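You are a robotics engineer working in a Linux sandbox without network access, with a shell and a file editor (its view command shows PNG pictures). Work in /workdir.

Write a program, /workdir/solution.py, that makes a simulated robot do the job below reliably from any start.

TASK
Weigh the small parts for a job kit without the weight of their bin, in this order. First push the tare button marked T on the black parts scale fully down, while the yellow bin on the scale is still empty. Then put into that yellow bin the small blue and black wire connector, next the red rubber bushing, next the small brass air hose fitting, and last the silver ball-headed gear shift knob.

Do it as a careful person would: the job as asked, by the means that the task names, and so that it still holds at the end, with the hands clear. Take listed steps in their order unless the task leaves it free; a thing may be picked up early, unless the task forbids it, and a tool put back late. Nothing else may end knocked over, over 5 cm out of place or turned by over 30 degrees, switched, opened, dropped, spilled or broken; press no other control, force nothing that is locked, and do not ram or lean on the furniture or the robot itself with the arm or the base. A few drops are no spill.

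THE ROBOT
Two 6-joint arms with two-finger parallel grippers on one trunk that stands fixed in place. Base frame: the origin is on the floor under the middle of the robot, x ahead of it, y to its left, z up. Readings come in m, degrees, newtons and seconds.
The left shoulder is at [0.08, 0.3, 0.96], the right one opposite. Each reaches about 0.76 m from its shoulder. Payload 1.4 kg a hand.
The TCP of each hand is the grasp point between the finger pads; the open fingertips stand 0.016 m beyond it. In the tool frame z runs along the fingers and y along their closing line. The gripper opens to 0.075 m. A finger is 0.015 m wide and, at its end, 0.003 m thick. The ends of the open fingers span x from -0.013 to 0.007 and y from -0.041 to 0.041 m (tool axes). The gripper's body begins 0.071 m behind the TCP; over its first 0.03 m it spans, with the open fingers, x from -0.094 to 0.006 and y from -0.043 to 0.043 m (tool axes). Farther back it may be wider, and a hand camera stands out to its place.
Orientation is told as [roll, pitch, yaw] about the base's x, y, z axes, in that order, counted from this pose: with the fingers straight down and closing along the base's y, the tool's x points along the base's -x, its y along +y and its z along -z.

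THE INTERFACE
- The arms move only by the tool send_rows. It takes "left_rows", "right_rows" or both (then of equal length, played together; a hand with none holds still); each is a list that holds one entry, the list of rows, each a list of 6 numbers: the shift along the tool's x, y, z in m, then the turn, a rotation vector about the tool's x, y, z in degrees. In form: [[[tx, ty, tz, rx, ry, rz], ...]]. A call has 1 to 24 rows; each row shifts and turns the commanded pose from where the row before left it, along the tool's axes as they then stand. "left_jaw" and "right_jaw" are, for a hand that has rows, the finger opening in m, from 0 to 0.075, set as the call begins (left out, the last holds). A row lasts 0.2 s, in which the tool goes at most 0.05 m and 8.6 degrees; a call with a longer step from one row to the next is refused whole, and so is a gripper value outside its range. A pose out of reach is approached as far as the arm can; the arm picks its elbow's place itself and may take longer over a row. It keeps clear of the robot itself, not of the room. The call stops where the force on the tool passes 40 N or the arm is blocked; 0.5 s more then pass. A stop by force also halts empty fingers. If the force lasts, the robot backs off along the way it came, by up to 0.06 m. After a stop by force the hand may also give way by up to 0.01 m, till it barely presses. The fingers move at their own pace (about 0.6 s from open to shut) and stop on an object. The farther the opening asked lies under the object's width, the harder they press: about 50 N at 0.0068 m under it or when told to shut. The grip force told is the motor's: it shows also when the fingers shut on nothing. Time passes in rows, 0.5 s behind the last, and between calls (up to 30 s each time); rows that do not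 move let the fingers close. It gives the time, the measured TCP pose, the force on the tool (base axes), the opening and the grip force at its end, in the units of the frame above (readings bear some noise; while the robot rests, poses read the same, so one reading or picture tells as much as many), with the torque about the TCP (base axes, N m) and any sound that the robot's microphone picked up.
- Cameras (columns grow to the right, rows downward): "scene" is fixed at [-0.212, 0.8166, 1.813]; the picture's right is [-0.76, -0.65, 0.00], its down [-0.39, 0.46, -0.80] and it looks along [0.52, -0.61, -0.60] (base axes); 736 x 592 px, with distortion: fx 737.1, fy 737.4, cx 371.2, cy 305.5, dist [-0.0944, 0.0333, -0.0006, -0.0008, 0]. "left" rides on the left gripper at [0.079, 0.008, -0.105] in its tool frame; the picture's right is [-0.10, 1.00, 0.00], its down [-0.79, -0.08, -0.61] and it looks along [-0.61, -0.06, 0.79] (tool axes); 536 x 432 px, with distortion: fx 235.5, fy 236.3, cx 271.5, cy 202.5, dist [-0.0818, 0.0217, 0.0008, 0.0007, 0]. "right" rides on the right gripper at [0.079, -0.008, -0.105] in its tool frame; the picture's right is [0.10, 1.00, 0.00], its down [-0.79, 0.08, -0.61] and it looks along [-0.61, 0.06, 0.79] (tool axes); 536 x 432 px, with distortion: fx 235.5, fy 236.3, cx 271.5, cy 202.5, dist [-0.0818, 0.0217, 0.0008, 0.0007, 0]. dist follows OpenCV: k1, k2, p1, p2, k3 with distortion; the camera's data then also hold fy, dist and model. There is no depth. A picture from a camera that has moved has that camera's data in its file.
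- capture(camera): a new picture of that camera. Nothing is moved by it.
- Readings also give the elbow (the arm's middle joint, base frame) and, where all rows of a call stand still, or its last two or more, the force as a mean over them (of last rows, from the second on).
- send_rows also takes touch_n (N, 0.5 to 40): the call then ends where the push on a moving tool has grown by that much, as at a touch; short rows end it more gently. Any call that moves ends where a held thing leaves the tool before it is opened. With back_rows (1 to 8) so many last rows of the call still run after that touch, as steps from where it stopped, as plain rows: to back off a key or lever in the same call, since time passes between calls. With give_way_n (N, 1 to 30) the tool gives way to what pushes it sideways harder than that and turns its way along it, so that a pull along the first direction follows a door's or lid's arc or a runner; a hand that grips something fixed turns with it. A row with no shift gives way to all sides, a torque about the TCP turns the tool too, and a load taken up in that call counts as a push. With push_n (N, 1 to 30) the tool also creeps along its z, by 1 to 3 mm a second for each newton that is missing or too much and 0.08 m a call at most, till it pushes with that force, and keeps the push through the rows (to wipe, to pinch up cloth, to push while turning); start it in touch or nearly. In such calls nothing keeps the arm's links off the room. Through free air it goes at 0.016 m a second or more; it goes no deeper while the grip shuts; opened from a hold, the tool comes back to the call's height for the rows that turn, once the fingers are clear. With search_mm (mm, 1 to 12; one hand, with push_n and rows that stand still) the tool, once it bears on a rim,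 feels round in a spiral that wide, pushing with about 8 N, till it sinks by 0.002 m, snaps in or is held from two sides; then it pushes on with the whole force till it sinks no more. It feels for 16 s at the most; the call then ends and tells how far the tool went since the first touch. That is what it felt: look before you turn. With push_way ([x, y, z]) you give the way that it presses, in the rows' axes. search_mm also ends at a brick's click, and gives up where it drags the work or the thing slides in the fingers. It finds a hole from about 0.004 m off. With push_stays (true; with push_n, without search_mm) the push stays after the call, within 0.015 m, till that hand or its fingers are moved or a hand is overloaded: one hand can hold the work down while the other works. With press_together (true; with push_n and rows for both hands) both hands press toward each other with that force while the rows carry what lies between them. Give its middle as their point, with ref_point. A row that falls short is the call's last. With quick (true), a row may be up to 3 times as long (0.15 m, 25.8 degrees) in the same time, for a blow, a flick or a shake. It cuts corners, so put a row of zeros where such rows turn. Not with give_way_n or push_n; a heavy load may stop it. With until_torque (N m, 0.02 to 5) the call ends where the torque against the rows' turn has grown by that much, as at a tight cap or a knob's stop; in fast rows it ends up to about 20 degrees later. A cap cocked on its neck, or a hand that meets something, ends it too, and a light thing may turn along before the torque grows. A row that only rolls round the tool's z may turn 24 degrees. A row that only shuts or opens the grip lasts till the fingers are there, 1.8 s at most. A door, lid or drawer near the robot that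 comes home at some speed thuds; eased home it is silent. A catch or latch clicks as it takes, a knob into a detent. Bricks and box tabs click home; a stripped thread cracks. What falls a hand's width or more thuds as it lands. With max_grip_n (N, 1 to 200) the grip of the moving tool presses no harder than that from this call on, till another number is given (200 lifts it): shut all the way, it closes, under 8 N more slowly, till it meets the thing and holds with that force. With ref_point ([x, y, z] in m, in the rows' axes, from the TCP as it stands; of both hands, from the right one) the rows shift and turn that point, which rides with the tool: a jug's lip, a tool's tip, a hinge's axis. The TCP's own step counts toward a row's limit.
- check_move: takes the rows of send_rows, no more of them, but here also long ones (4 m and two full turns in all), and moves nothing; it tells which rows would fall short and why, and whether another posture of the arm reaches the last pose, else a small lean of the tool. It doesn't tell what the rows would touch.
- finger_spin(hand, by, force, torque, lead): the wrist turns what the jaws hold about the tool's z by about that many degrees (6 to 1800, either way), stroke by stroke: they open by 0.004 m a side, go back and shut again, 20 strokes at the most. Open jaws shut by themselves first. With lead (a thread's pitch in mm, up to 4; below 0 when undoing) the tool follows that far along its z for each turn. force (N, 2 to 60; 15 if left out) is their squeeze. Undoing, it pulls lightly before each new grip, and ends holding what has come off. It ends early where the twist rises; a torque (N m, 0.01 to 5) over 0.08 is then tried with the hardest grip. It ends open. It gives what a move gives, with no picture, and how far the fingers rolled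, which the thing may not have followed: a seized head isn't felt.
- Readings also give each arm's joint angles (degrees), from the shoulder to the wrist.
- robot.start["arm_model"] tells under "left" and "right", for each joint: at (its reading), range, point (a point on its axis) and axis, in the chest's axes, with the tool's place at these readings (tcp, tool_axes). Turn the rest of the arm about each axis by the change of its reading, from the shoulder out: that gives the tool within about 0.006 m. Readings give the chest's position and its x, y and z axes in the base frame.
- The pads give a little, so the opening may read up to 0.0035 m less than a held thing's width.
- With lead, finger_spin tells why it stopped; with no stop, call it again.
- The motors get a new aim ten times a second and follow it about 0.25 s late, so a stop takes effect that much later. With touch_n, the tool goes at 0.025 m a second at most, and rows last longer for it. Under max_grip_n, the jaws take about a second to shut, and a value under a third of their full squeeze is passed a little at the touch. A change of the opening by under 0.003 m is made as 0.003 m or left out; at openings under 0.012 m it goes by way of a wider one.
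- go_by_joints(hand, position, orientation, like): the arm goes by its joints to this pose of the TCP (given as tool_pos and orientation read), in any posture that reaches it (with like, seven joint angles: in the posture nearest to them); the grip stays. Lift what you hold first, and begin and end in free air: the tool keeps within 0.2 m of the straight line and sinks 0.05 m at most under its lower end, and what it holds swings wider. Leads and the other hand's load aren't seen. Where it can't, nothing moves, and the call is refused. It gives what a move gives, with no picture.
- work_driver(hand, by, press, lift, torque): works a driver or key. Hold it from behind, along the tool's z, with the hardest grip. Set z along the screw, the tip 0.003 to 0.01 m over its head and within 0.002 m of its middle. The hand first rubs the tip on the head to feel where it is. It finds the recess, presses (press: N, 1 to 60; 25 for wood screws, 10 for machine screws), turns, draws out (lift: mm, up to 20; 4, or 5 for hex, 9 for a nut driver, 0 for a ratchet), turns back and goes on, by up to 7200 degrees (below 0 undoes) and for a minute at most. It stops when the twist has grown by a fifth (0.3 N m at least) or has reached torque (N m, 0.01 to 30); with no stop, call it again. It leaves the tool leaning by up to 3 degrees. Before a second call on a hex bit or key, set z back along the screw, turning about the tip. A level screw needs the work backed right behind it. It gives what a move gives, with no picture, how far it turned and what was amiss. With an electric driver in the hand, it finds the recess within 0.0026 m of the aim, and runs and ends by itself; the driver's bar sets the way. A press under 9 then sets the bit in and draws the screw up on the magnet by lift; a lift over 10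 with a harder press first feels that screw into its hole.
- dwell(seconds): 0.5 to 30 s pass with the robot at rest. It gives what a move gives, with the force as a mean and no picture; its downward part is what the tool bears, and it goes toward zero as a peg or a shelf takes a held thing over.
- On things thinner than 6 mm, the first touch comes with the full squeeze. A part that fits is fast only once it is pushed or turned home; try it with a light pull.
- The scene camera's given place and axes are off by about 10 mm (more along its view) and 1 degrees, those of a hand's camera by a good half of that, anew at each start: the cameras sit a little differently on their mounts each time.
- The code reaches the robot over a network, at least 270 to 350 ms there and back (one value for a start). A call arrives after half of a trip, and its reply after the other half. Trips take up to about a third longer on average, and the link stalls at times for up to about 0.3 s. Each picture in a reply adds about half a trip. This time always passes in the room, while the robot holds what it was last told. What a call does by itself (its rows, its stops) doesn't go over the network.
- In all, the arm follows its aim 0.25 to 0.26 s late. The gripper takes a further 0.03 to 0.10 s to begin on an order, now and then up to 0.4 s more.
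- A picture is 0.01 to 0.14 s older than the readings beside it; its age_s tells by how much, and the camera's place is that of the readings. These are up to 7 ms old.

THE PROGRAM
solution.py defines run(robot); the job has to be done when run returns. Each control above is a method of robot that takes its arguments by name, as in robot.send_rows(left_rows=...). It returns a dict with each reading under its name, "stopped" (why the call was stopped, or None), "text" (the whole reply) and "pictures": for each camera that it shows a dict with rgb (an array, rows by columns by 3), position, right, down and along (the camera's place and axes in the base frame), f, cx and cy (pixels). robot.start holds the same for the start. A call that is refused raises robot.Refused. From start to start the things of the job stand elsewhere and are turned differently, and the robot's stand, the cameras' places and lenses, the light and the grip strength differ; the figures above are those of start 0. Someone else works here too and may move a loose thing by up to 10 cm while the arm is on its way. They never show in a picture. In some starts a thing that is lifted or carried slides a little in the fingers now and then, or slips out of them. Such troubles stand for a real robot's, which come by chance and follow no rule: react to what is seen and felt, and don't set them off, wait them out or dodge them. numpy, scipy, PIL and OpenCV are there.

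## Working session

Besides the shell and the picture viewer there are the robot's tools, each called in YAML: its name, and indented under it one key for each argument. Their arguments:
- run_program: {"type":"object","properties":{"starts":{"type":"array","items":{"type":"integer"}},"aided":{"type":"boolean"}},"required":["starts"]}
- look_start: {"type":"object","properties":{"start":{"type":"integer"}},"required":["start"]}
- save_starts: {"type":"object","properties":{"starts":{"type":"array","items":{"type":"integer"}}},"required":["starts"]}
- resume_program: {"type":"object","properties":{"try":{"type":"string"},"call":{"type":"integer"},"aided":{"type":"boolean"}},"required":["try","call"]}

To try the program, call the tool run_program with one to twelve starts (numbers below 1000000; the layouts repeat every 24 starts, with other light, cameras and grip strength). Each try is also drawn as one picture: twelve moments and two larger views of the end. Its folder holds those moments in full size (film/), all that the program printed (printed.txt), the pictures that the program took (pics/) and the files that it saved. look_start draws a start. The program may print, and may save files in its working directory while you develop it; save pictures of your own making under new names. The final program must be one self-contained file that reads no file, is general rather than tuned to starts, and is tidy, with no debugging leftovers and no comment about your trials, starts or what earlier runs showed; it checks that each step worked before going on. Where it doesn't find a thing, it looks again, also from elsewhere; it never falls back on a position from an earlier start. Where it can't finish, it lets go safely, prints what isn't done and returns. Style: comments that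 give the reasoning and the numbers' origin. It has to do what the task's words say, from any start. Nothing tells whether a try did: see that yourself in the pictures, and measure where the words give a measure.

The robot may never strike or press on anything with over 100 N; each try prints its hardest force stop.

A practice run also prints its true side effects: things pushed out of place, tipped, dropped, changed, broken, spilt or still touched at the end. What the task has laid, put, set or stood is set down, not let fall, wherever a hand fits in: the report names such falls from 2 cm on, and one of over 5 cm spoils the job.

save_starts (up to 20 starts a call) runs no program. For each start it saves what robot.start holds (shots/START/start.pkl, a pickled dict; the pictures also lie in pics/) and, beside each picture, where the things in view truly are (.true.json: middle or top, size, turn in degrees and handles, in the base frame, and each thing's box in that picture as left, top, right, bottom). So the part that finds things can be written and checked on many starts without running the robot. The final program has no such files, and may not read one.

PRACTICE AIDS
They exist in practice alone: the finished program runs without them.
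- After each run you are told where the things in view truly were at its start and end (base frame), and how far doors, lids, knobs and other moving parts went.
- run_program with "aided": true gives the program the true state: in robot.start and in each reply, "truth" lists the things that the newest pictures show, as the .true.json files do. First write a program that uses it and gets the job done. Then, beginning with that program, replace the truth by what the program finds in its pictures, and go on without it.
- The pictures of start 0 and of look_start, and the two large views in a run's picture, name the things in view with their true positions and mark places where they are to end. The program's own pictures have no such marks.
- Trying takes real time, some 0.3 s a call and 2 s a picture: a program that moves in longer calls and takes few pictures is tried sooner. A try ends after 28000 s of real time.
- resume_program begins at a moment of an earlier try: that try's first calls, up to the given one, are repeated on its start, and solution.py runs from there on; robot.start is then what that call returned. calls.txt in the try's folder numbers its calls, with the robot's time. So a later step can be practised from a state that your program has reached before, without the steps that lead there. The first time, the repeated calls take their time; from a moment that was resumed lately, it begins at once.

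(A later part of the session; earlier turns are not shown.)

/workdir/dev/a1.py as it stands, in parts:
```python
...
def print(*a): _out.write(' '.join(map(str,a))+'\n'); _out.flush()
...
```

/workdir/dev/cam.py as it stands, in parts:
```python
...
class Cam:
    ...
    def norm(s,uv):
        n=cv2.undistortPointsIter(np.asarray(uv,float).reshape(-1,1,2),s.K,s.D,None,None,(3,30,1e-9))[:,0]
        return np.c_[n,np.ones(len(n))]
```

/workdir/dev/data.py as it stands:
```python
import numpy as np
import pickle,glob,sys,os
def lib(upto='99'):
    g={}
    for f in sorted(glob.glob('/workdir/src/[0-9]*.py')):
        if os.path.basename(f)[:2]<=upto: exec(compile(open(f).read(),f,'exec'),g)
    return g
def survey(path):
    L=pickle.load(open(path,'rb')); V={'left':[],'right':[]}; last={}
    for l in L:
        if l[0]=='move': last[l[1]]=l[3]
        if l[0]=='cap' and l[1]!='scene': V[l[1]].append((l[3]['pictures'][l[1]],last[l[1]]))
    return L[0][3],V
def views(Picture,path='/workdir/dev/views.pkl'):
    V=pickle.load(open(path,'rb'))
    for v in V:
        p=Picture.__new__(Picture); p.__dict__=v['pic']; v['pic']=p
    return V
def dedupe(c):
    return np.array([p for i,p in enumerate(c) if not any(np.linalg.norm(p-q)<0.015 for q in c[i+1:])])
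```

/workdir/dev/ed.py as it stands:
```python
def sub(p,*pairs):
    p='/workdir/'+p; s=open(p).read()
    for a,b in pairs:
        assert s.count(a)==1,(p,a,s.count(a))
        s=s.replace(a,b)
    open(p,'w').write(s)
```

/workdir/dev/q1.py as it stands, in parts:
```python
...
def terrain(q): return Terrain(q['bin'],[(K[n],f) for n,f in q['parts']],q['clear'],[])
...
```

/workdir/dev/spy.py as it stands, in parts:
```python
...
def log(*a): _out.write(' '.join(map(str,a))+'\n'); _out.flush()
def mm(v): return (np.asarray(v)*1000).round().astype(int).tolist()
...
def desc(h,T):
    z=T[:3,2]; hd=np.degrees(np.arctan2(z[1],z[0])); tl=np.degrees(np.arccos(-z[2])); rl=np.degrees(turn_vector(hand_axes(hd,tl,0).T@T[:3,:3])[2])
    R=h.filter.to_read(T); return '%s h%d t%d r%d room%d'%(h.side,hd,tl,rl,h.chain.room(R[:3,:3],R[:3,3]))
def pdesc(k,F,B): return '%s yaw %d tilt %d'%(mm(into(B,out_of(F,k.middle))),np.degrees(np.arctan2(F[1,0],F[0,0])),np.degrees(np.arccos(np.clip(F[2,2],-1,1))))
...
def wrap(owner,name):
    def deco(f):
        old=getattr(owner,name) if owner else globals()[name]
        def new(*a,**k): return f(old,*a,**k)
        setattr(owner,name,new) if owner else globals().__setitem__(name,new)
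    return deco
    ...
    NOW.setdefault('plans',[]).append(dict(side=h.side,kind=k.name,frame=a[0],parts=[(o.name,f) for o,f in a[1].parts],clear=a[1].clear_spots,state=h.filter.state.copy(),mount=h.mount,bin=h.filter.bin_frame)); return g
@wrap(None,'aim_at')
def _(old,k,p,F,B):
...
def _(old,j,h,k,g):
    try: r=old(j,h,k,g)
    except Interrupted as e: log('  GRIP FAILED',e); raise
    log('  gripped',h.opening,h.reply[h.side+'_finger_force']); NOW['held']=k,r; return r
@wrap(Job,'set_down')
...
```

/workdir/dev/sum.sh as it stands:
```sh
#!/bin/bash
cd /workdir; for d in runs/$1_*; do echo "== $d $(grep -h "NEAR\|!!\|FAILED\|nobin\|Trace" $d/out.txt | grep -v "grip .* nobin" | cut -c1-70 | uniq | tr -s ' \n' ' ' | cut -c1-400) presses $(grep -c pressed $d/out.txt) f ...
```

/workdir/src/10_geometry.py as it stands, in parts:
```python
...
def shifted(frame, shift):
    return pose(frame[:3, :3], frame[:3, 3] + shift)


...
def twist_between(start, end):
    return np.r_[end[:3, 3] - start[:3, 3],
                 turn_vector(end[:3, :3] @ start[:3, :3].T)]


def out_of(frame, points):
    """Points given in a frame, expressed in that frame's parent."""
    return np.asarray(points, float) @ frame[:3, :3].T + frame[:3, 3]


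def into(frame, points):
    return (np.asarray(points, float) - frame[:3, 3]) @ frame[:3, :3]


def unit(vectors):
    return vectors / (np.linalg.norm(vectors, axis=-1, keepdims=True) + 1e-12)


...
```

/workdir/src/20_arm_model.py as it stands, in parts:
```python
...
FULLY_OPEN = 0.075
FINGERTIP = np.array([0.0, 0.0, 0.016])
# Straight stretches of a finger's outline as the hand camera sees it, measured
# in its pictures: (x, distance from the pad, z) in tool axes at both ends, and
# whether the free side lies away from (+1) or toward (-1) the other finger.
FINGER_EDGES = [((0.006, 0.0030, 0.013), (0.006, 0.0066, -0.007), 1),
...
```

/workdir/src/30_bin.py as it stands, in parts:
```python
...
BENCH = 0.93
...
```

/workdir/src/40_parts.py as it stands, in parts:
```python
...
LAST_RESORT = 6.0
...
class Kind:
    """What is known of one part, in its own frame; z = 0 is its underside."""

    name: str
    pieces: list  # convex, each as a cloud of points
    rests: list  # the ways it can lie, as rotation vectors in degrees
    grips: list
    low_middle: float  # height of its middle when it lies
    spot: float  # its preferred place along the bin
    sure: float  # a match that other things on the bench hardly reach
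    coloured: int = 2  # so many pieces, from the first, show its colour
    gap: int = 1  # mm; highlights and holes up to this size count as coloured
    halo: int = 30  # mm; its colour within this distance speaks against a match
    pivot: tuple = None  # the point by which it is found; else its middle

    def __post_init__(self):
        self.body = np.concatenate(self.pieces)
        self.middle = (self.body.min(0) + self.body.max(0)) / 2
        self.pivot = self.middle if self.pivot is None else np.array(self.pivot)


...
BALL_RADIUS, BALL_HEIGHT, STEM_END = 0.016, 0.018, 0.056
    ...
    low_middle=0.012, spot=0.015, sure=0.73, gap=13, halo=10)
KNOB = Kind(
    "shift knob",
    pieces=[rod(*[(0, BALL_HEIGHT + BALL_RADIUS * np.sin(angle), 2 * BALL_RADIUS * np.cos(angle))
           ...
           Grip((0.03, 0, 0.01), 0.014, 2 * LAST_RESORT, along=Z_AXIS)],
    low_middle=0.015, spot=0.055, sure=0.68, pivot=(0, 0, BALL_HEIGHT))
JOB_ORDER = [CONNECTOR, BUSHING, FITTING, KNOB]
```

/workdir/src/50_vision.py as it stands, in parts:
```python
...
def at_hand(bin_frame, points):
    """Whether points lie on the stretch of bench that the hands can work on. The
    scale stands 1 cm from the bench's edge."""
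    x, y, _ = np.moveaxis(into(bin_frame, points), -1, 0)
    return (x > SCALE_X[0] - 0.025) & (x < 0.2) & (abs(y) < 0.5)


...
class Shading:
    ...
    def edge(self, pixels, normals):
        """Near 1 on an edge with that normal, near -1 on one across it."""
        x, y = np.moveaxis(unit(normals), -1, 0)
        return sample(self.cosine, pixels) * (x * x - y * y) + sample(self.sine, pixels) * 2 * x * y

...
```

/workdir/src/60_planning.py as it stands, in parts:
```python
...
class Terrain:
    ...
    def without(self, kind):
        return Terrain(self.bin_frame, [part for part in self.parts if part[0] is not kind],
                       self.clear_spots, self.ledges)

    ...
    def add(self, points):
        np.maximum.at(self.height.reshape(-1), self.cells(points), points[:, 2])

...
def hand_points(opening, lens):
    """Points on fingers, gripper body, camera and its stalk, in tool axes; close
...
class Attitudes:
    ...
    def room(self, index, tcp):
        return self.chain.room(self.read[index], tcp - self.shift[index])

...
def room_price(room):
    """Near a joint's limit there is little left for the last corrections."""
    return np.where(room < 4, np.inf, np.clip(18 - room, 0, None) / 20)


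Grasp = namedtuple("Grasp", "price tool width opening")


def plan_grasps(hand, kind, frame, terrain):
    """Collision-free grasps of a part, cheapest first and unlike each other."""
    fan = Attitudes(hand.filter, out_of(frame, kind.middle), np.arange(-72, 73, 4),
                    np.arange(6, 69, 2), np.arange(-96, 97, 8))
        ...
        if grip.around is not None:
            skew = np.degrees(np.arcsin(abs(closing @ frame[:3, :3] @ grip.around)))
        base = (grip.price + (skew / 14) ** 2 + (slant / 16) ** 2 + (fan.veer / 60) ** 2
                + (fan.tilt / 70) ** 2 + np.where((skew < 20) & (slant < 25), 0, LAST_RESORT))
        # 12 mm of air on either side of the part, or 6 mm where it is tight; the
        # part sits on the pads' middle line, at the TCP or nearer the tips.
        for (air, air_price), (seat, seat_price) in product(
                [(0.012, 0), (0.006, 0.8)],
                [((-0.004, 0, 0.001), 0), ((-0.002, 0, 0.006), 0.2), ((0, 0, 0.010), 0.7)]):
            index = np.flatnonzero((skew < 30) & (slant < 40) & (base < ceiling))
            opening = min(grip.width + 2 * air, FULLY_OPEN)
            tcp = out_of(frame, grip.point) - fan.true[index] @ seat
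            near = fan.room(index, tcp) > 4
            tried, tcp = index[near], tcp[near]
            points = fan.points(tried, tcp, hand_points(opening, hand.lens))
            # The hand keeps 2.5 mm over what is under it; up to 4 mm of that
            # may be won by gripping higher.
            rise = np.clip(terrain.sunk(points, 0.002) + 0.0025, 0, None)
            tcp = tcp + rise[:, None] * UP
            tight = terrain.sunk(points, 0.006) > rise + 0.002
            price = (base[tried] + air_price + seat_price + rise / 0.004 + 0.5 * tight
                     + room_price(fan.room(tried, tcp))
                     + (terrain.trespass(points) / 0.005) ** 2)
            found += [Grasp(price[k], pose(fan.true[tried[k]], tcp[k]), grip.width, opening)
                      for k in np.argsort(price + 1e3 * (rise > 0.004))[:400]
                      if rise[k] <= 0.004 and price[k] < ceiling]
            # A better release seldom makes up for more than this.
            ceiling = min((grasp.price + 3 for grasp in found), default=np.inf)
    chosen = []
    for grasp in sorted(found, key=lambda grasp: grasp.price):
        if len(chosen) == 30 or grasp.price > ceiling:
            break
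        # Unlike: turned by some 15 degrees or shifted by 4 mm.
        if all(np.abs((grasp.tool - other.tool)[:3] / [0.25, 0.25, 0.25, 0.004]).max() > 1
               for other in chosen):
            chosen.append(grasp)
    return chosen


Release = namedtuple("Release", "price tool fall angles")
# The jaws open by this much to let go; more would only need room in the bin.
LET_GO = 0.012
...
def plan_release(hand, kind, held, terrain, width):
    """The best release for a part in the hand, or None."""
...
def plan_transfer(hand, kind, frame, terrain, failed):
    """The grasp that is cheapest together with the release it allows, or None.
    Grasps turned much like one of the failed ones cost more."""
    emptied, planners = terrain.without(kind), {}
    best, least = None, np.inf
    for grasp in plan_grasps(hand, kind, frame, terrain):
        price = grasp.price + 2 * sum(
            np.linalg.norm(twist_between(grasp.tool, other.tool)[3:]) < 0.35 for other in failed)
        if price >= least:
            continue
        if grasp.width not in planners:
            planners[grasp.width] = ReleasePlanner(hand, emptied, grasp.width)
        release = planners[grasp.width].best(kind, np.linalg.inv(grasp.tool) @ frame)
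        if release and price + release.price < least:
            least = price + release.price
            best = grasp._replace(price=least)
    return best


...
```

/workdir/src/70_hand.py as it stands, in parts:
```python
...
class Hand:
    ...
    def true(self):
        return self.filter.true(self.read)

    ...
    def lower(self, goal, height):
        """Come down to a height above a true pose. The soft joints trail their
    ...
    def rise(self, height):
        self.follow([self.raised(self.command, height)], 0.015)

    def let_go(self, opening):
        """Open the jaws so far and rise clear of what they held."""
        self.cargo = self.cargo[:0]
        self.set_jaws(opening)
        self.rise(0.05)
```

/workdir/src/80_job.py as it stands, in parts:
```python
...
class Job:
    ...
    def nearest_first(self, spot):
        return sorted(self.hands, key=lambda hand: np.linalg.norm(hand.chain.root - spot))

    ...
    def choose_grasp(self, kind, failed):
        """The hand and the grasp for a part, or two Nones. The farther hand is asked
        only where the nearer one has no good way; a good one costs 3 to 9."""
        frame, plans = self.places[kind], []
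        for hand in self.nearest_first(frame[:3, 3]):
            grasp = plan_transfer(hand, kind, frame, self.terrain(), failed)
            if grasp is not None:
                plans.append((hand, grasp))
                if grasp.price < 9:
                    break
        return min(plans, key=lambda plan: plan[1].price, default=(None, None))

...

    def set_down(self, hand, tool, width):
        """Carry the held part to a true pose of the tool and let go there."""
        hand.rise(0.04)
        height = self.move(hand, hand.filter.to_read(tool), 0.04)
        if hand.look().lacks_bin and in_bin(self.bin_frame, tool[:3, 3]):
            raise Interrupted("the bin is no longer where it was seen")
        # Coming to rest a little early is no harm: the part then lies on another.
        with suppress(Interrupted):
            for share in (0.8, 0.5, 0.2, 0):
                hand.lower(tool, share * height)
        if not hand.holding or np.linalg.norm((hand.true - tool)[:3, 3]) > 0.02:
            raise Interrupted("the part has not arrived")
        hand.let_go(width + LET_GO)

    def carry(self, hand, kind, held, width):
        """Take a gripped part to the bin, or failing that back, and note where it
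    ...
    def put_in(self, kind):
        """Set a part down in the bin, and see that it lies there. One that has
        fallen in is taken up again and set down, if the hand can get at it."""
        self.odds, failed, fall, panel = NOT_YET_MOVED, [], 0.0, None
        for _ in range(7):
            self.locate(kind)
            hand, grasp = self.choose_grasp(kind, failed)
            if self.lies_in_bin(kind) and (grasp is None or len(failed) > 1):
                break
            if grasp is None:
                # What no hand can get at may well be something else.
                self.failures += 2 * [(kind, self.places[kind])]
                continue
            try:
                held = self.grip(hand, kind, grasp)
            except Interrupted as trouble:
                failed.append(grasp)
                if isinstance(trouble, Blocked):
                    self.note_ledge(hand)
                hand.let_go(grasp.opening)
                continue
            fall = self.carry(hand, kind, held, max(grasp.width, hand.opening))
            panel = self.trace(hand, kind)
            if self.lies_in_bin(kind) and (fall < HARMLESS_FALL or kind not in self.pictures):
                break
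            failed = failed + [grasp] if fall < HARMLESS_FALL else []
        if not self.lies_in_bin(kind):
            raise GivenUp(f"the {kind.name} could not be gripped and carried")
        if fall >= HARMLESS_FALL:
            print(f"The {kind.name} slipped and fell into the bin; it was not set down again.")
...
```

```bash
cd /workdir/dev; cp -r ../src ../src_before_slide; python - <<'E'
from ed import sub
sub('src/20_arm_model.py',
('''FINGERTIP = np.array([0.0, 0.0, 0.016])
''','''FINGERTIP = np.array([0.0, 0.0, 0.016])
# Tool x and z of the pad's corner on the camera's side.
PAD_CORNER = np.array([0.005, 0.016])
'''))
sub('src/40_parts.py',
('''    pivot: tuple = None  # the point by which it is found; else its middle
''','''    pivot: tuple = None  # the point by which it is found; else its middle
    inset: float = 0.0  # a grip nearer than this to the pads' edge is shaky
'''),
('''KNOB = Kind(
''','''# A ball touches each pad in one point only, and the hand's aim is off by up to 4 mm.
KNOB = Kind(
'''),
('''spot=0.055, sure=0.68, pivot=(0, 0, BALL_HEIGHT))''','''spot=0.055, sure=0.68, pivot=(0, 0, BALL_HEIGHT), inset=0.0065)'''))
sub('src/60_planning.py',
('''Grasp = namedtuple("Grasp", "price tool width opening")


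def plan_grasps(hand, kind, frame, terrain):
    """Collision-free grasps of a part, cheapest first and unlike each other."""
''','''# With a slide, the part is only to be drawn that way along the bench.
Grasp = namedtuple("Grasp", "price tool width opening slide", defaults=(None,))


def plan_grasps(hand, kind, frame, terrain, failed, shaky_price):
    """Collision-free grasps of a part, cheapest first and unlike each other.
    Those turned much like one of the failed ones cost more."""
'''),
('''((-0.002, 0, 0.006), 0.2)''','''((-0.003, 0, 0.006), 0.2)'''),
('''            price = (base[tried] + air_price + seat_price + rise / 0.004 + 0.5 * tight
                     + room_price(fan.room(tried, tcp))
''','''            inset = (PAD_CORNER - (seat - rise[:, None] * fan.true[tried, 2])[:, ::2]).min(1)
            price = (base[tried] + air_price + seat_price + rise / 0.004 + 0.5 * tight
                     + shaky_price * (inset < kind.inset) + room_price(fan.room(tried, tcp))
'''),
('''            chosen.append(grasp)
    return chosen
''','''            chosen.append(grasp)
    for k, grasp in enumerate(chosen):
        turns = [np.linalg.norm(twist_between(grasp.tool, other.tool)[3:]) for other in failed]
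        chosen[k] = grasp._replace(price=grasp.price + 2 * np.sum(np.less(turns, 0.35)))
    return sorted(chosen, key=lambda grasp: grasp.price)
'''),
('''    """The grasp that is cheapest together with the release it allows, or None.
    Grasps turned much like one of the failed ones cost more."""
    emptied, planners = terrain.without(kind), {}
    best, least = None, np.inf
    for grasp in plan_grasps(hand, kind, frame, terrain):
        price = grasp.price + 2 * sum(
            np.linalg.norm(twist_between(grasp.tool, other.tool)[3:]) < 0.35 for other in failed)
        if price >= least:
            continue
''','''    """The grasp that is cheapest together with the release it allows, or None."""
    emptied, planners = terrain.without(kind), {}
    best, least = None, np.inf
    for grasp in plan_grasps(hand, kind, frame, terrain, failed, LAST_RESORT):
        if grasp.price >= least:
            break
'''),
('''        if release and price + release.price < least:
            least = price + release.price
            best = grasp._replace(price=least)
    return best
''','''        if release and grasp.price + release.price < least:
            least = grasp.price + release.price
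            best = grasp._replace(price=least)
    return best


def plan_slide(hand, kind, frame, terrain, failed):
    """A grasp for drawing a part 7 cm toward the arm, priced as the transfer from
    there plus 2 for the extra handling, or None. Far out on the bench only the
    fingertips reach a part, which is hold enough to slide it but not to lift it."""
    way = 0.07 * unit((hand.chain.root - frame[:3, 3]) * [1, 1, 0])
    emptied, body = terrain.without(kind), out_of(frame, kind.body)
    # It has to lie on the bench, and to end well short of the edge.
    if body[:, 2].min() > BENCH + 0.01 or not at_hand(terrain.bin_frame, body + 1.5 * way).all():
        return None
    for grasp in plan_grasps(hand, kind, frame, terrain, failed, 0):
        points = np.r_[body, out_of(grasp.tool, hand_points(grasp.width, hand.lens))]
        sunk = emptied.sunk(points + np.linspace(0, way, 15)[:, None], 0.002)
        if sunk.max() < max(sunk[0], 0) + 0.004 and sunk[-1] < 0.004:
            transfer = plan_transfer(hand, kind, shifted(frame, way), emptied, [])
            return transfer and grasp._replace(price=transfer.price + 2, slide=way)
    return None
'''))
sub('src/80_job.py',
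('''        """The hand and the grasp for a part, or two Nones. The farther hand is asked
        only where the nearer one has no good way; a good one costs 3 to 9."""
        frame, plans = self.places[kind], []
        for hand in self.nearest_first(frame[:3, 3]):
            grasp = plan_transfer(hand, kind, frame, self.terrain(), failed)
''','''        """The hand and the grasp for a part, or two Nones. A slide and the farther
        hand are thought of only while there is no good way; a good one costs 3 to 9."""
        frame, plans = self.places[kind], []
        for hand, plan in product(self.nearest_first(frame[:3, 3]), [plan_transfer, plan_slide]):
            grasp = plan(hand, kind, frame, self.terrain(), failed)
'''),
('''    def set_down(self, hand, tool, width):
''','''    def slide(self, hand, kind, grasp):
        """Draw a gripped part nearer, barely off the bench so that it cannot fall."""
        taken_at = hand.true
        with suppress(Interrupted):
            for share, height in [(0.3, 0.004), (0.6, 0.004), (0.9, 0.002), (1, 0), (1, 0)]:
                hand.lower(shifted(taken_at, share * grasp.slide), height)
        gone = twist_between(taken_at, hand.last_held_at)[:3] * [1, 1, 0]
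        self.places[kind] = shifted(self.places[kind], gone)
        del self.pictures[kind]
        hand.let_go(grasp.opening)

    def set_down(self, hand, tool, width):
'''),
('''        for _ in range(7):
''','''        for _ in range(8):
'''),
('''            fall = self.carry(hand''','''            if grasp.slide is not None:
                self.slide(hand, kind, grasp)
                continue
            fall = self.carry(hand'''))
E
cat > q2.py <<'E'
from q1 import *
import time
def seat(g,k,F): return (into(g.tool,out_of(F,k.grips[0].point))*1000).round(1)[::2]
seen=set()
for kind in sys.argv[1].split(','):
  k=[o for o in JOB_ORDER if kind in o.name][0]
  for q in plans(sys.argv[2:],k.name):
    key=kind,int(q['run'].split('start')[1])%24
    if key in seen: continue
    seen.add(key); b=into(q['bin'],out_of(q['frame'],k.pivot)); h=hand(q); T=terrain(q)
    g=plan_transfer(h,k,q['frame'],T,[]); s=None
    if not g or g.price>=9: s=plan_slide(h,k,q['frame'],T,[])
    print(key,'binx %.3f'%q['bin'][0,3],(b*1000).round()[:2],g and ('%.1f'%g.price,seat(g,k,q['frame'])),s and ('SLIDE %.1f'%s.price,seat(s,k,q['frame'])),flush=True)
E
python q2.py knob '02[2-5]_*' '01[456]_*'
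```

```text
('knob', 1) binx 0.653 [-109.  154.] ('4.0', array([-3.,  6.])) None
('knob', 3) binx 0.649 [ 42. 158.] ('17.9', array([ 0.9, 10.6])) ('SLIDE 11.4', array([ 0.3, 10.2]))
('knob', 5) binx 0.647 [ 39. 127.] ('14.4', array([ 1.1, 10.7])) ('SLIDE 8.5', array([ 0.5, 10.3]))
('knob', 9) binx 0.650 [-36. 141.] ('5.1', array([-3.,  6.])) None
('knob', 10) binx 0.652 [-91. 132.] ('4.9', array([-3.,  6.])) None
('knob', 16) binx 0.652 [ 50. 174.] ('16.9', array([ 1.6, 11.1])) ('SLIDE 12.6', array([ 1.6, 11.1]))
('knob', 15) binx 0.597 [-81. 156.] ('2.9', array([-3.,  6.])) None
('knob', 14) binx 0.598 [-92. 136.] ('4.5', array([-3.,  6.])) None
('knob', 19) binx 0.599 [-87. 139.] ('3.9', array([-3.3,  1.7])) None
('knob', 12) binx 0.603 [ 54. 132.] ('6.1', array([-2.9,  6.1])) None
('knob', 0) binx 0.600 [-20. 132.] ('4.3', array([-3.,  6.])) None
('knob', 7) binx 0.600 [ 11. 142.] ('8.1', array([-3.5,  1.4])) None
('knob', 17) binx 0.600 [ 70. 124.] ('10.2', array([-2.4,  6.4])) ('SLIDE 5.2', array([ 2.7, 11.8]))
('knob', 11) binx 0.600 [-86. 162.] ('5.0', array([-3.,  6.])) None
('knob', 18) binx 0.551 [ 41. 119.] ('11.3', array([-2.1,  6.7])) ('SLIDE 5.9', array([ 2.8, 11.9]))
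('knob', 6) binx 0.599 [-77. 137.] ('2.7', array([-3.,  6.])) None
('knob', 13) binx 0.598 [ -7. 161.] ('6.2', array([-1.6,  8.7])) None
('knob', 8) binx 0.650 [-22. 126.] ('5.8', array([-1.7,  7.5])) None
('knob', 4) binx 0.601 [-26. 149.] ('5.1', array([-3.,  6.])) None
('knob', 2) binx 0.648 [-97. 141.] ('4.2', array([-3.,  6.])) None
```

```bash
cd /workdir/dev; (python q2.py connector '02[2-5]_*' '01[456]_*' > /tmp/c.txt &) ; python q2.py bushing,fitting '02[2-5]_*' > /tmp/b.txt; sleep 20; cat /tmp/c.txt /tmp/b.txt | sed 's/array//g' | awk '{print}' | cut -c1-130 | grep -v "('[2-6]\.[0-9]'.*None"
```

```text
('connector', 1) binx 0.653 [ -85. -140.] ('8.1', ([12.5, 18.7])) None
('connector', 9) binx 0.650 [ -79. -189.] ('11.0', ([ 6.3, 33.6])) None
('connector', 8) binx 0.650 [ -94. -232.] ('15.6', ([-1.4, 32.9])) None
('connector', 2) binx 0.648 [ -50. -244.] ('13.8', ([ 5.2, 33.8])) None
('bushing', 1) binx 0.653 [ -50. -210.] ('8.7', ([ 4.2, 14.3])) None
('bushing', 9) binx 0.650 [   3. -160.] ('7.6', ([ 4.3, 14.2])) None
('bushing', 8) binx 0.650 [   9. -230.] ('9.5', ([ 4.5, 14. ])) ('SLIDE 12.3', ([-2.9,  6.1]))
('bushing', 2) binx 0.648 [ -86. -157.] ('8.6', ([ 4.1, 14.3])) None
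('fitting', 3) binx 0.649 [-29. 314.] ('7.7', ([ 7.5, 15. ])) None
('fitting', 16) binx 0.652 [-24. 272.] ('7.2', ([ 3.8, 11.8])) None
```

```bash
cd /workdir/dev; cat > q3.py <<'E'
from q1 import *
for q in plans(['025_start360651','025_start503333','025_start912256']):
    if q['side']!='left' or q['run'] in globals().setdefault('seen',set()): continue
    seen.add(q['run']); h=hand(q); T=terrain(q).without(KNOB); F=q['frame']; u=unit((h.chain.root-F[:3,3])*[1,1,0]); out=[]
    for d in (.05,.07,.09,.11,.13):
        G=shifted(F,d*u); g=plan_transfer(h,KNOB,G,T,[]); r=plan_release(h,KNOB,np.linalg.inv(g.tool)@G,T,.032); out.append('%.2f: %.1f fall %d'%(d,g.price,r.fall*1000))
    print(q['run'],out)
E
python q3.py
```

```text
025_start360651 ['0.05: 14.5 fall 37', '0.07: 13.7 fall 32', '0.09: 13.7 fall 36', '0.11: 13.7 fall 36', '0.13: 13.7 fall 36']
025_start503333 ['0.05: 5.8 fall 20', '0.07: 5.8 fall 20', '0.09: 5.6 fall 20', '0.11: 5.4 fall 20', '0.13: 5.6 fall 20']
025_start912256 ['0.05: 9.7 fall 28', '0.07: 9.5 fall 26', '0.09: 8.8 fall 26', '0.11: 8.8 fall 24', '0.13: 8.8 fall 25']
```

```bash
cd /workdir/dev; python - <<'E'
from ed import sub
sub('dev/spy.py',
("@wrap(None,'aim_at')","""@wrap(None,'plan_slide')
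def _(old,h,k,*a):
    g=old(h,k,*a); log('  slideplan',g and 'price %.1f %s'%(g.price,desc(h,g.tool))); return g
@wrap(Job,'slide')
def _(old,j,h,k,g):
    old(j,h,k,g); log('  SLID to',pdesc(k,j.places[k],j.bin_frame))
@wrap(None,'aim_at')"""),
("log('  gripped',h.opening,h.reply[h.side+'_finger_force'])","log('  gripped',h.opening,h.reply[h.side+'_finger_force'],'seat',mm(out_of(r,k.pivot)))"))
E
cd ..; sed -i 's/"NEAR\\|!!/"SLID\\|NEAR\\|!!/' dev/sum.sh; cat src/[0-9]*.py dev/spy.py > solution.py; python -m pyflakes solution.py 2>&1 | grep -v "redefinition\|'_'" | head
```

```text
python3.13: No module named pyflakes
```

run_program:
  starts: [503333,912256,360651,89,740178,394116]
  aided: true

```text
start 503333: the program ran to its end; ended at 296 s after 138 calls; force stops 0; side effects: none; picture: runs/027_start503333/film.png
truly, at the start (base frame, m): parts scale tare button middle [0.544, -0.115, 0.949], slid to -0.0 (shut 0.0, open 0.002); wire connector middle [0.541, -0.208, 0.947], turned -35.0 degrees; parts bin middle [0.648, -0.06, 0.986], turned 180.0 degrees; sway bar bushing middle [0.646, -0.275, 0.943], turned 42.0 degrees; air fitting middle [0.587, 0.184, 0.949], turned -125.0 degrees; shift knob middle [0.701, 0.081, 0.947], turned 43.0 degrees; wheel cleaner bottle middle [0.627, 0.413, 1.042], turned -120.0 degrees; parts scale middle [0.63, -0.06, 0.939], turned -90.0 degrees; onboard air compressor middle [0.72, -0.412, 0.984], turned -170.0 degrees; race number card middle [0.703, -0.092, 0.93], its own corners [[0.589, -0.144, 0.931], [0.785, -0.186, 0.93], [0.816, -0.04, 0.93], [0.621, 0.003, 0.93]], 100% lying open; shop vacuum switch middle [0.632, -0.075, 0.677], turned to -0.0 degrees (shut 0.0, open 50.0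); sunglasses middle [0.795, -0.26, 0.95], turned -180.0 degrees; bench grinder switch middle [0.809, 0.215, 0.961], turned to -0.0 degrees (shut 0.0, open 50.0); vacuum floor nozzle middle [0.744, 0.118, 0.673], turned -90.0 degrees
truly, at the end (base frame, m): parts scale tare button middle [0.544, -0.115, 0.949], slid to -0.0 (shut 0.0, open 0.002); wire connector middle [0.656, -0.091, 0.968], turned -51.0 degrees; parts bin middle [0.649, -0.06, 0.985], turned 180.0 degrees; sway bar bushing middle [0.673, -0.055, 0.964], turned 62.0 degrees; air fitting middle [0.675, -0.01, 0.97], turned -165.0 degrees; shift knob middle [0.637, -0.021, 0.969], turned 103.0 degrees; onboard air compressor middle [0.72, -0.412, 0.984], turned -170.0 degrees; parts scale middle [0.63, -0.06, 0.939], turned -90.0 degrees; race number card middle [0.703, -0.092, 0.93], its own corners [[0.589, -0.144, 0.931], [0.785, -0.186, 0.93], [0.816, -0.04, 0.93], [0.621, 0.003, 0.93]], 100% lying open; sunglasses middle [0.795, -0.26, 0.95], turned -180.0 degrees; bench grinder switch middle [0.809, 0.215, 0.961], turned to -0.0 degrees (shut 0.0, open 50.0)
truly, parts that move: parts scale tare button slides from 0 (shut) to 2 (open) mm: -0 at the start, -0 to 2 on the way, -0 at the end; shop vacuum switch turns from 0 (shut) to 50 (open) degrees: -0 at the start, -0 to -0 on the way, -0 at the end; bench grinder switch turns from 0 (shut) to 50 (open) degrees: -0 at the start, -0 to -0 on the way, -0 at the end; bench vise jaw slides from 0 (shut) to 90 (open) mm: 30 at the start, 30 to 30 on the way, 30 at the end; bench vise screw handle turns from -1800 (shut) to 3600 (open) degrees: -0 at the start, -0 to -0 on the way, -0 at the end; bench grinder stone turns from 0 (shut) to 360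 (open) degrees: 0 at the start, 0 to 0 on the way, 0 at the end; bench grinder wire wheel turns from 0 (shut) to 360 (open) degrees: 0 at the start, 0 to 0 on the way, 0 at the end

start 912256: the program ran to its end; ended at 306 s after 141 calls; force stops 0; side effects: shift knob was let fall 3 cm into its place; picture: runs/027_start912256/film.png
truly, at the start (base frame, m): parts scale tare button middle [0.544, -0.115, 0.949], slid to -0.0 (shut 0.0, open 0.002); wire connector middle [0.548, -0.188, 0.947], turned 79.0 degrees; parts bin middle [0.648, -0.06, 0.986], turned 180.0 degrees; sway bar bushing middle [0.581, -0.26, 0.943], turned -4.0 degrees; air fitting middle [0.621, 0.214, 0.949], turned -32.0 degrees; shift knob middle [0.697, 0.096, 0.947], turned -79.0 degrees; wheel cleaner bottle middle [0.627, 0.413, 1.042], turned -120.0 degrees; onboard air compressor middle [0.72, -0.412, 0.984], turned -170.0 degrees; parts scale middle [0.63, -0.06, 0.939], turned -90.0 degrees; race number card middle [0.703, -0.092, 0.93], its own corners [[0.589, -0.144, 0.931], [0.785, -0.186, 0.93], [0.816, -0.04, 0.93], [0.621, 0.003, 0.93]], 100% lying open; bench vise screw handle middle [0.461, 0.67, 0.94], turned to -0.0 degrees (shut -1800.0, open 3600.0); shop vacuum switch middle [0.632, -0.075, 0.677], turned to -0.0 degrees (shut 0.0, open 50.0); sunglasses middle [0.795, -0.26, 0.95], turned -180.0 degrees; bench vise jaw middle [0.55, 0.67, 1.014], slid to 0.03 (shut 0.0, open 0.09); bench grinder switch middle [0.809, 0.215, 0.961], turned to -0.0 degrees (shut 0.0, open 50.0); vacuum floor nozzle middle [0.744, 0.118, 0.673], turned -90.0 degrees
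truly, at the end (base frame, m): parts scale tare button middle [0.544, -0.115, 0.949], slid to -0.0 (shut 0.0, open 0.002); wire connector middle [0.655, -0.107, 0.968], turned 65.0 degrees; parts bin middle [0.648, -0.06, 0.985], turned -180.0 degrees; sway bar bushing middle [0.661, -0.039, 0.964], turned 29.0 degrees; air fitting middle [0.681, -0.011, 0.97], turned -96.0 degrees; shift knob middle [0.651, -0.009, 0.968], turned -127.0 degrees; wheel cleaner bottle middle [0.627, 0.413, 1.042], turned -120.0 degrees; onboard air compressor middle [0.72, -0.412, 0.984], turned -170.0 degrees; parts scale middle [0.63, -0.06, 0.939], turned -90.0 degrees; race number card middle [0.703, -0.092, 0.93], its own corners [[0.589, -0.144, 0.931], [0.785, -0.186, 0.93], [0.816, -0.04, 0.93], [0.621, 0.003, 0.93]], 100% lying open; bench vise jaw middle [0.55, 0.67, 1.014], slid to 0.03 (shut 0.0, open 0.09); sunglasses middle [0.795, -0.26, 0.95], turned -180.0 degrees; bench vise screw handle middle [0.461, 0.67, 0.94], turned to -0.0 degrees (shut -1800.0, open 3600.0); bench grinder switch middle [0.809, 0.215, 0.961], turned to -0.0 degrees (shut 0.0, open 50.0)
truly, parts that move: parts scale tare button slides from 0 (shut) to 2 (open) mm: -0 at the start, -0 to 2 on the way, -0 at the end; bench vise screw handle turns from -1800 (shut) to 3600 (open) degrees: -0 at the start, -0 to -0 on the way, -0 at the end; shop vacuum switch turns from 0 (shut) to 50 (open) degrees: -0 at the start, -0 to -0 on the way, -0 at the end; bench vise jaw slides from 0 (shut) to 90 (open) mm: 30 at the start, 30 to 30 on the way, 30 at the end; bench grinder switch turns from 0 (shut) to 50 (open) degrees: -0 at the start, -0 to -0 on the way, -0 at the end; bench grinder stone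 turns from 0 (shut) to 360 (open) degrees: 0 at the start, 0 to 0 on the way, 0 at the end; bench grinder wire wheel turns from 0 (shut) to 360 (open) degrees: 0 at the start, 0 to 0 on the way, 0 at the end

start 360651: the program ran to its end; ended at 431 s after 190 calls; force stops 0; side effects: none; picture: runs/027_start360651/film.png
truly, at the start (base frame, m): parts scale tare button middle [0.544, -0.165, 0.949], slid to -0.0 (shut 0.0, open 0.002); wire connector middle [0.586, -0.305, 0.947], turned 121.0 degrees; parts bin middle [0.648, -0.11, 0.986], turned 180.0 degrees; sway bar bushing middle [0.685, -0.326, 0.943], turned 128.0 degrees; air fitting middle [0.616, 0.201, 0.949], turned 133.0 degrees; shift knob middle [0.71, 0.053, 0.947], turned 7.0 degrees; wheel cleaner bottle middle [0.627, 0.363, 1.042], turned -120.0 degrees; parts scale middle [0.63, -0.11, 0.939], turned -90.0 degrees; bench vise screw handle middle [0.461, 0.62, 0.94], turned to -0.0 degrees (shut -1800.0, open 3600.0); race number card middle [0.703, -0.142, 0.93], its own corners [[0.589, -0.194, 0.931], [0.785, -0.236, 0.93], [0.816, -0.09, 0.93], [0.621, -0.047, 0.93]], 100% lying open; onboard air compressor middle [0.72, -0.462, 0.984], turned -170.0 degrees; shop vacuum switch middle [0.632, -0.125, 0.677], turned to -0.0 degrees (shut 0.0, open 50.0); sunglasses middle [0.795, -0.31, 0.95], turned -180.0 degrees; bench grinder switch middle [0.809, 0.165, 0.961], turned to -0.0 degrees (shut 0.0, open 50.0)
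truly, at the end (base frame, m): parts scale tare button middle [0.544, -0.165, 0.949], slid to -0.0 (shut 0.0, open 0.002); wire connector middle [0.682, -0.171, 0.968], turned 168.0 degrees; parts bin middle [0.66, -0.113, 0.985], turned -174.0 degrees; sway bar bushing middle [0.682, -0.135, 0.964], turned 148.0 degrees; air fitting middle [0.685, -0.069, 0.97], turned 78.0 degrees; shift knob middle [0.652, -0.088, 0.966], turned 60.0 degrees; wheel cleaner bottle middle [0.627, 0.363, 1.042], turned -120.0 degrees; parts scale middle [0.63, -0.11, 0.939], turned -90.0 degrees; onboard air compressor middle [0.72, -0.462, 0.984], turned -170.0 degrees; race number card middle [0.703, -0.142, 0.93], its own corners [[0.589, -0.194, 0.931], [0.785, -0.236, 0.93], [0.816, -0.09, 0.93], [0.621, -0.047, 0.93]], 100% lying open; sunglasses middle [0.795, -0.31, 0.95], turned -180.0 degrees; bench grinder switch middle [0.809, 0.165, 0.961], turned to -0.0 degrees (shut 0.0, open 50.0)
truly, parts that move: parts scale tare button slides from 0 (shut) to 2 (open) mm: -0 at the start, -0 to 2 on the way, -0 at the end; bench vise screw handle turns from -1800 (shut) to 3600 (open) degrees: -0 at the start, -0 to -0 on the way, -0 at the end; shop vacuum switch turns from 0 (shut) to 50 (open) degrees: -0 at the start, -0 to -0 on the way, -0 at the end; bench grinder switch turns from 0 (shut) to 50 (open) degrees: -0 at the start, -0 to -0 on the way, -0 at the end; bench vise jaw slides from 0 (shut) to 90 (open) mm: 30 at the start, 30 to 30 on the way, 30 at the end; bench grinder stone turns from 0 (shut) to 360 (open) degrees: 0 at the start, 0 to 0 on the way, 0 at the end; bench grinder wire wheel turns from 0 (shut) to 360 (open) degrees: 0 at the start, 0 to 0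 on the way, 0 at the end

start 89: the program ran to its end; ended at 341 s after 142 calls; force stops 0; side effects: none; picture: runs/027_start89/film.png
truly, at the start (base frame, m): parts scale tare button middle [0.494, -0.015, 0.949], slid to -0.0 (shut 0.0, open 0.002); wire connector middle [0.533, -0.128, 0.947], turned -104.0 degrees; parts bin middle [0.598, 0.04, 0.986], turned 180.0 degrees; sway bar bushing middle [0.623, -0.164, 0.943], turned -127.0 degrees; air fitting middle [0.483, 0.298, 0.949], turned -112.0 degrees; shift knob middle [0.661, 0.182, 0.947], turned 114.0 degrees; onboard air compressor middle [0.67, -0.312, 0.984], turned -170.0 degrees; wheel cleaner bottle middle [0.577, 0.513, 1.042], turned -120.0 degrees; parts scale middle [0.58, 0.04, 0.939], turned -90.0 degrees; shop vacuum switch middle [0.582, 0.025, 0.677], turned to -0.0 degrees (shut 0.0, open 50.0); vacuum floor nozzle middle [0.694, 0.218, 0.673], turned -90.0 degrees
truly, at the end (base frame, m): parts scale tare button middle [0.494, -0.015, 0.949], slid to -0.0 (shut 0.0, open 0.002); wire connector middle [0.615, 0.009, 0.968], turned 6.0 degrees; parts bin middle [0.598, 0.04, 0.985], turned 180.0 degrees; sway bar bushing middle [0.616, 0.063, 0.964], turned -106.0 degrees; air fitting middle [0.619, -0.023, 0.97], turned -127.0 degrees; shift knob middle [0.59, 0.025, 0.976], turned 126.0 degrees; onboard air compressor middle [0.67, -0.312, 0.984], turned -170.0 degrees; wheel cleaner bottle middle [0.577, 0.513, 1.042], turned -120.0 degrees; parts scale middle [0.58, 0.04, 0.939], turned -90.0 degrees; bench grinder switch middle [0.759, 0.315, 0.961], turned to -0.0 degrees (shut 0.0, open 50.0); sunglasses middle [0.745, -0.16, 0.95],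 turned -180.0 degrees; race number card middle [0.653, 0.008, 0.93], its own corners [[0.539, -0.044, 0.931], [0.735, -0.086, 0.93], [0.766, 0.06, 0.93], [0.571, 0.103, 0.93]], 100% lying open; compressor bracket middle [0.689, -0.594, 0.974], turned -165.0 degrees; bench grinder stone middle [0.845, 0.18, 1.045], turned to 0.0 degrees (shut 0.0, open 360.0)
truly, parts that move: parts scale tare button slides from 0 (shut) to 2 (open) mm: -0 at the start, -0 to 2 on the way, -0 at the end; shop vacuum switch turns from 0 (shut) to 50 (open) degrees: -0 at the start, -0 to -0 on the way, -0 at the end; bench grinder switch turns from 0 (shut) to 50 (open) degrees: -0 at the start, -0 to -0 on the way, -0 at the end; bench grinder stone turns from 0 (shut) to 360 (open) degrees: 0 at the start, 0 to 0 on the way, 0 at the end; bench grinder wire wheel turns from 0 (shut) to 360 (open) degrees: 0 at the start, 0 to 0 on the way, 0 at the end

start 740178: the program ran to its end; ended at 290 s after 122 calls; force stops 0; side effects: none; picture: runs/027_start740178/film.png
truly, at the start (base frame, m): parts scale tare button middle [0.444, -0.065, 0.949], slid to -0.0 (shut 0.0, open 0.002); wire connector middle [0.497, -0.236, 0.947], turned 82.0 degrees; parts bin middle [0.548, -0.01, 0.986], turned 180.0 degrees; sway bar bushing middle [0.578, -0.184, 0.943], turned 180.0 degrees; air fitting middle [0.587, 0.283, 0.949], turned -45.0 degrees; shift knob middle [0.585, 0.131, 0.947], turned 102.0 degrees; wheel cleaner bottle middle [0.527, 0.463, 1.042], turned -120.0 degrees; onboard air compressor middle [0.62, -0.362, 0.984], turned -170.0 degrees; parts scale middle [0.53, -0.01, 0.939], turned -90.0 degrees; race number card middle [0.603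, -0.042, 0.93], its own corners [[0.489, -0.094, 0.931], [0.685, -0.136, 0.93], [0.716, 0.01, 0.93], [0.521, 0.053, 0.93]], 100% lying open; sunglasses middle [0.695, -0.21, 0.95], turned -180.0 degrees; bench grinder switch middle [0.709, 0.265, 0.961], turned to -0.0 degrees (shut 0.0, open 50.0); shop vacuum switch middle [0.532, -0.025, 0.677], turned to -0.0 degrees (shut 0.0, open 50.0); vacuum floor nozzle middle [0.644, 0.168, 0.673], turned -90.0 degrees
truly, at the end (base frame, m): parts scale tare button middle [0.444, -0.065, 0.949], slid to -0.0 (shut 0.0, open 0.002); wire connector middle [0.55, -0.063, 0.968], turned 86.0 degrees; parts bin middle [0.548, -0.01, 0.985], turned -180.0 degrees; sway bar bushing middle [0.566, -0.002, 0.964], turned -164.0 degrees; air fitting middle [0.539, 0.013, 0.959], turned -53.0 degrees; shift knob middle [0.546, 0.05, 0.966], turned 158.0 degrees; wheel cleaner bottle middle [0.527, 0.463, 1.042], turned -120.0 degrees; onboard air compressor middle [0.62, -0.362, 0.984], turned -170.0 degrees; bench grinder switch middle [0.709, 0.265, 0.961], turned to -0.0 degrees (shut 0.0, open 50.0); sunglasses middle [0.695, -0.21, 0.95], turned -180.0 degrees; parts scale middle [0.53, -0.01, 0.939], turned -90.0 degrees; race number card middle [0.603, -0.042, 0.93], its own corners [[0.489, -0.094, 0.931], [0.685, -0.136, 0.93], [0.716, 0.01, 0.93], [0.521, 0.053, 0.93]], 100% lying open; bench grinder wire wheel middle [0.795, 0.4, 1.045], turned to 0.0 degrees (shut 0.0, open 360.0); bench grinder stone middle [0.795, 0.13, 1.045], turned to 0.0 degrees (shut 0.0, open 360.0); compressor bracket middle [0.639, -0.644, 0.974], turned -165.0 degrees
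truly, parts that move: parts scale tare button slides from 0 (shut) to 2 (open) mm: -0 at the start, -0 to 2 on the way, -0 at the end; bench grinder switch turns from 0 (shut) to 50 (open) degrees: -0 at the start, -0 to -0 on the way, -0 at the end; shop vacuum switch turns from 0 (shut) to 50 (open) degrees: -0 at the start, -0 to -0 on the way, -0 at the end; bench grinder wire wheel turns from 0 (shut) to 360 (open) degrees: 0 at the start, 0 to 0 on the way, 0 at the end; bench grinder stone turns from 0 (shut) to 360 (open) degrees: 0 at the start, 0 to 0 on the way, 0 at the end; bench vise jaw slides from 0 (shut) to 90 (open) mm: 30 at the start, 30 to 30 on the way, 30 at the end

start 394116: the program ran to its end; ended at 271 s after 122 calls; force stops 0; side effects: none; picture: runs/027_start394116/film.png
truly, at the start (base frame, m): parts scale tare button middle [0.494, -0.115, 0.949], slid to -0.0 (shut 0.0, open 0.002); wire connector middle [0.497, -0.275, 0.947], turned -147.0 degrees; parts bin middle [0.598, -0.06, 0.986], turned 180.0 degrees; sway bar bushing middle [0.615, -0.271, 0.943], turned 118.0 degrees; air fitting middle [0.616, 0.131, 0.949], turned 89.0 degrees; shift knob middle [0.632, 0.069, 0.947], turned -166.0 degrees; wheel cleaner bottle middle [0.577, 0.413, 1.042], turned -120.0 degrees; parts scale middle [0.58, -0.06, 0.939], turned -90.0 degrees; onboard air compressor middle [0.67, -0.412, 0.984], turned -170.0 degrees; bench vise screw handle middle [0.411, 0.67, 0.94], turned to -0.0 degrees (shut -1800.0, open 3600.0); race number card middle [0.653, -0.092, 0.93], its own corners [[0.539, -0.144, 0.931], [0.735, -0.186, 0.93], [0.766, -0.04, 0.93], [0.571, 0.003, 0.93]], 100% lying open; shop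 vacuum switch middle [0.582, -0.075, 0.677], turned to -0.0 degrees (shut 0.0, open 50.0); bench vise jaw middle [0.5, 0.67, 1.014], slid to 0.03 (shut 0.0, open 0.09)
truly, at the end (base frame, m): parts scale tare button middle [0.494, -0.115, 0.949], slid to -0.0 (shut 0.0, open 0.002); wire connector middle [0.617, -0.109, 0.968], turned -53.0 degrees; parts bin middle [0.598, -0.06, 0.985], turned -180.0 degrees; sway bar bushing middle [0.621, -0.081, 0.972], turned 139.0 degrees; air fitting middle [0.619, -0.047, 0.958], turned 137.0 degrees; shift knob middle [0.592, -0.015, 0.966], turned -155.0 degrees; wheel cleaner bottle middle [0.577, 0.413, 1.042], turned -120.0 degrees; onboard air compressor middle [0.67, -0.412, 0.984], turned -170.0 degrees; parts scale middle [0.58, -0.06, 0.939], turned -90.0 degrees; race number card middle [0.653, -0.092, 0.93], its own corners [[0.539, -0.144, 0.931], [0.735, -0.186, 0.93], [0.766, -0.04, 0.93], [0.571, 0.003, 0.93]], 100% lying open; sunglasses middle [0.745, -0.26, 0.95], turned -180.0 degrees; bench grinder switch middle [0.759, 0.215, 0.961], turned to -0.0 degrees (shut 0.0, open 50.0); bench vise jaw middle [0.5, 0.67, 1.014], slid to 0.03 (shut 0.0, open 0.09); bench vise screw handle middle [0.411, 0.67, 0.94], turned to -0.0 degrees (shut -1800.0, open 3600.0); bench grinder wire wheel middle [0.845, 0.35, 1.045], turned to 0.0 degrees (shut 0.0, open 360.0)
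truly, parts that move: parts scale tare button slides from 0 (shut) to 2 (open) mm: -0 at the start, -0 to 2 on the way, -0 at the end; bench vise screw handle turns from -1800 (shut) to 3600 (open) degrees: -0 at the start, -0 to -0 on the way, -0 at the end; shop vacuum switch turns from 0 (shut) to 50 (open) degrees: -0 at the start, -0 to -0 on the way, -0 at the end; bench vise jaw slides from 0 (shut) to 90 (open) mm: 30 at the start, 30 to 30 on the way, 30 at the end; bench grinder switch turns from 0 (shut) to 50 (open) degrees: -0 at the start, -0 to -0 on the way, -0 at the end; bench grinder wire wheel turns from 0 (shut) to 360 (open) degrees: 0 at the start, 0 to 0 on the way, 0 at the end; bench grinder stone turns from 0 (shut) to 360 (open) degrees: 0 at the start, 0 to 0 on the way, 0 at the end
```

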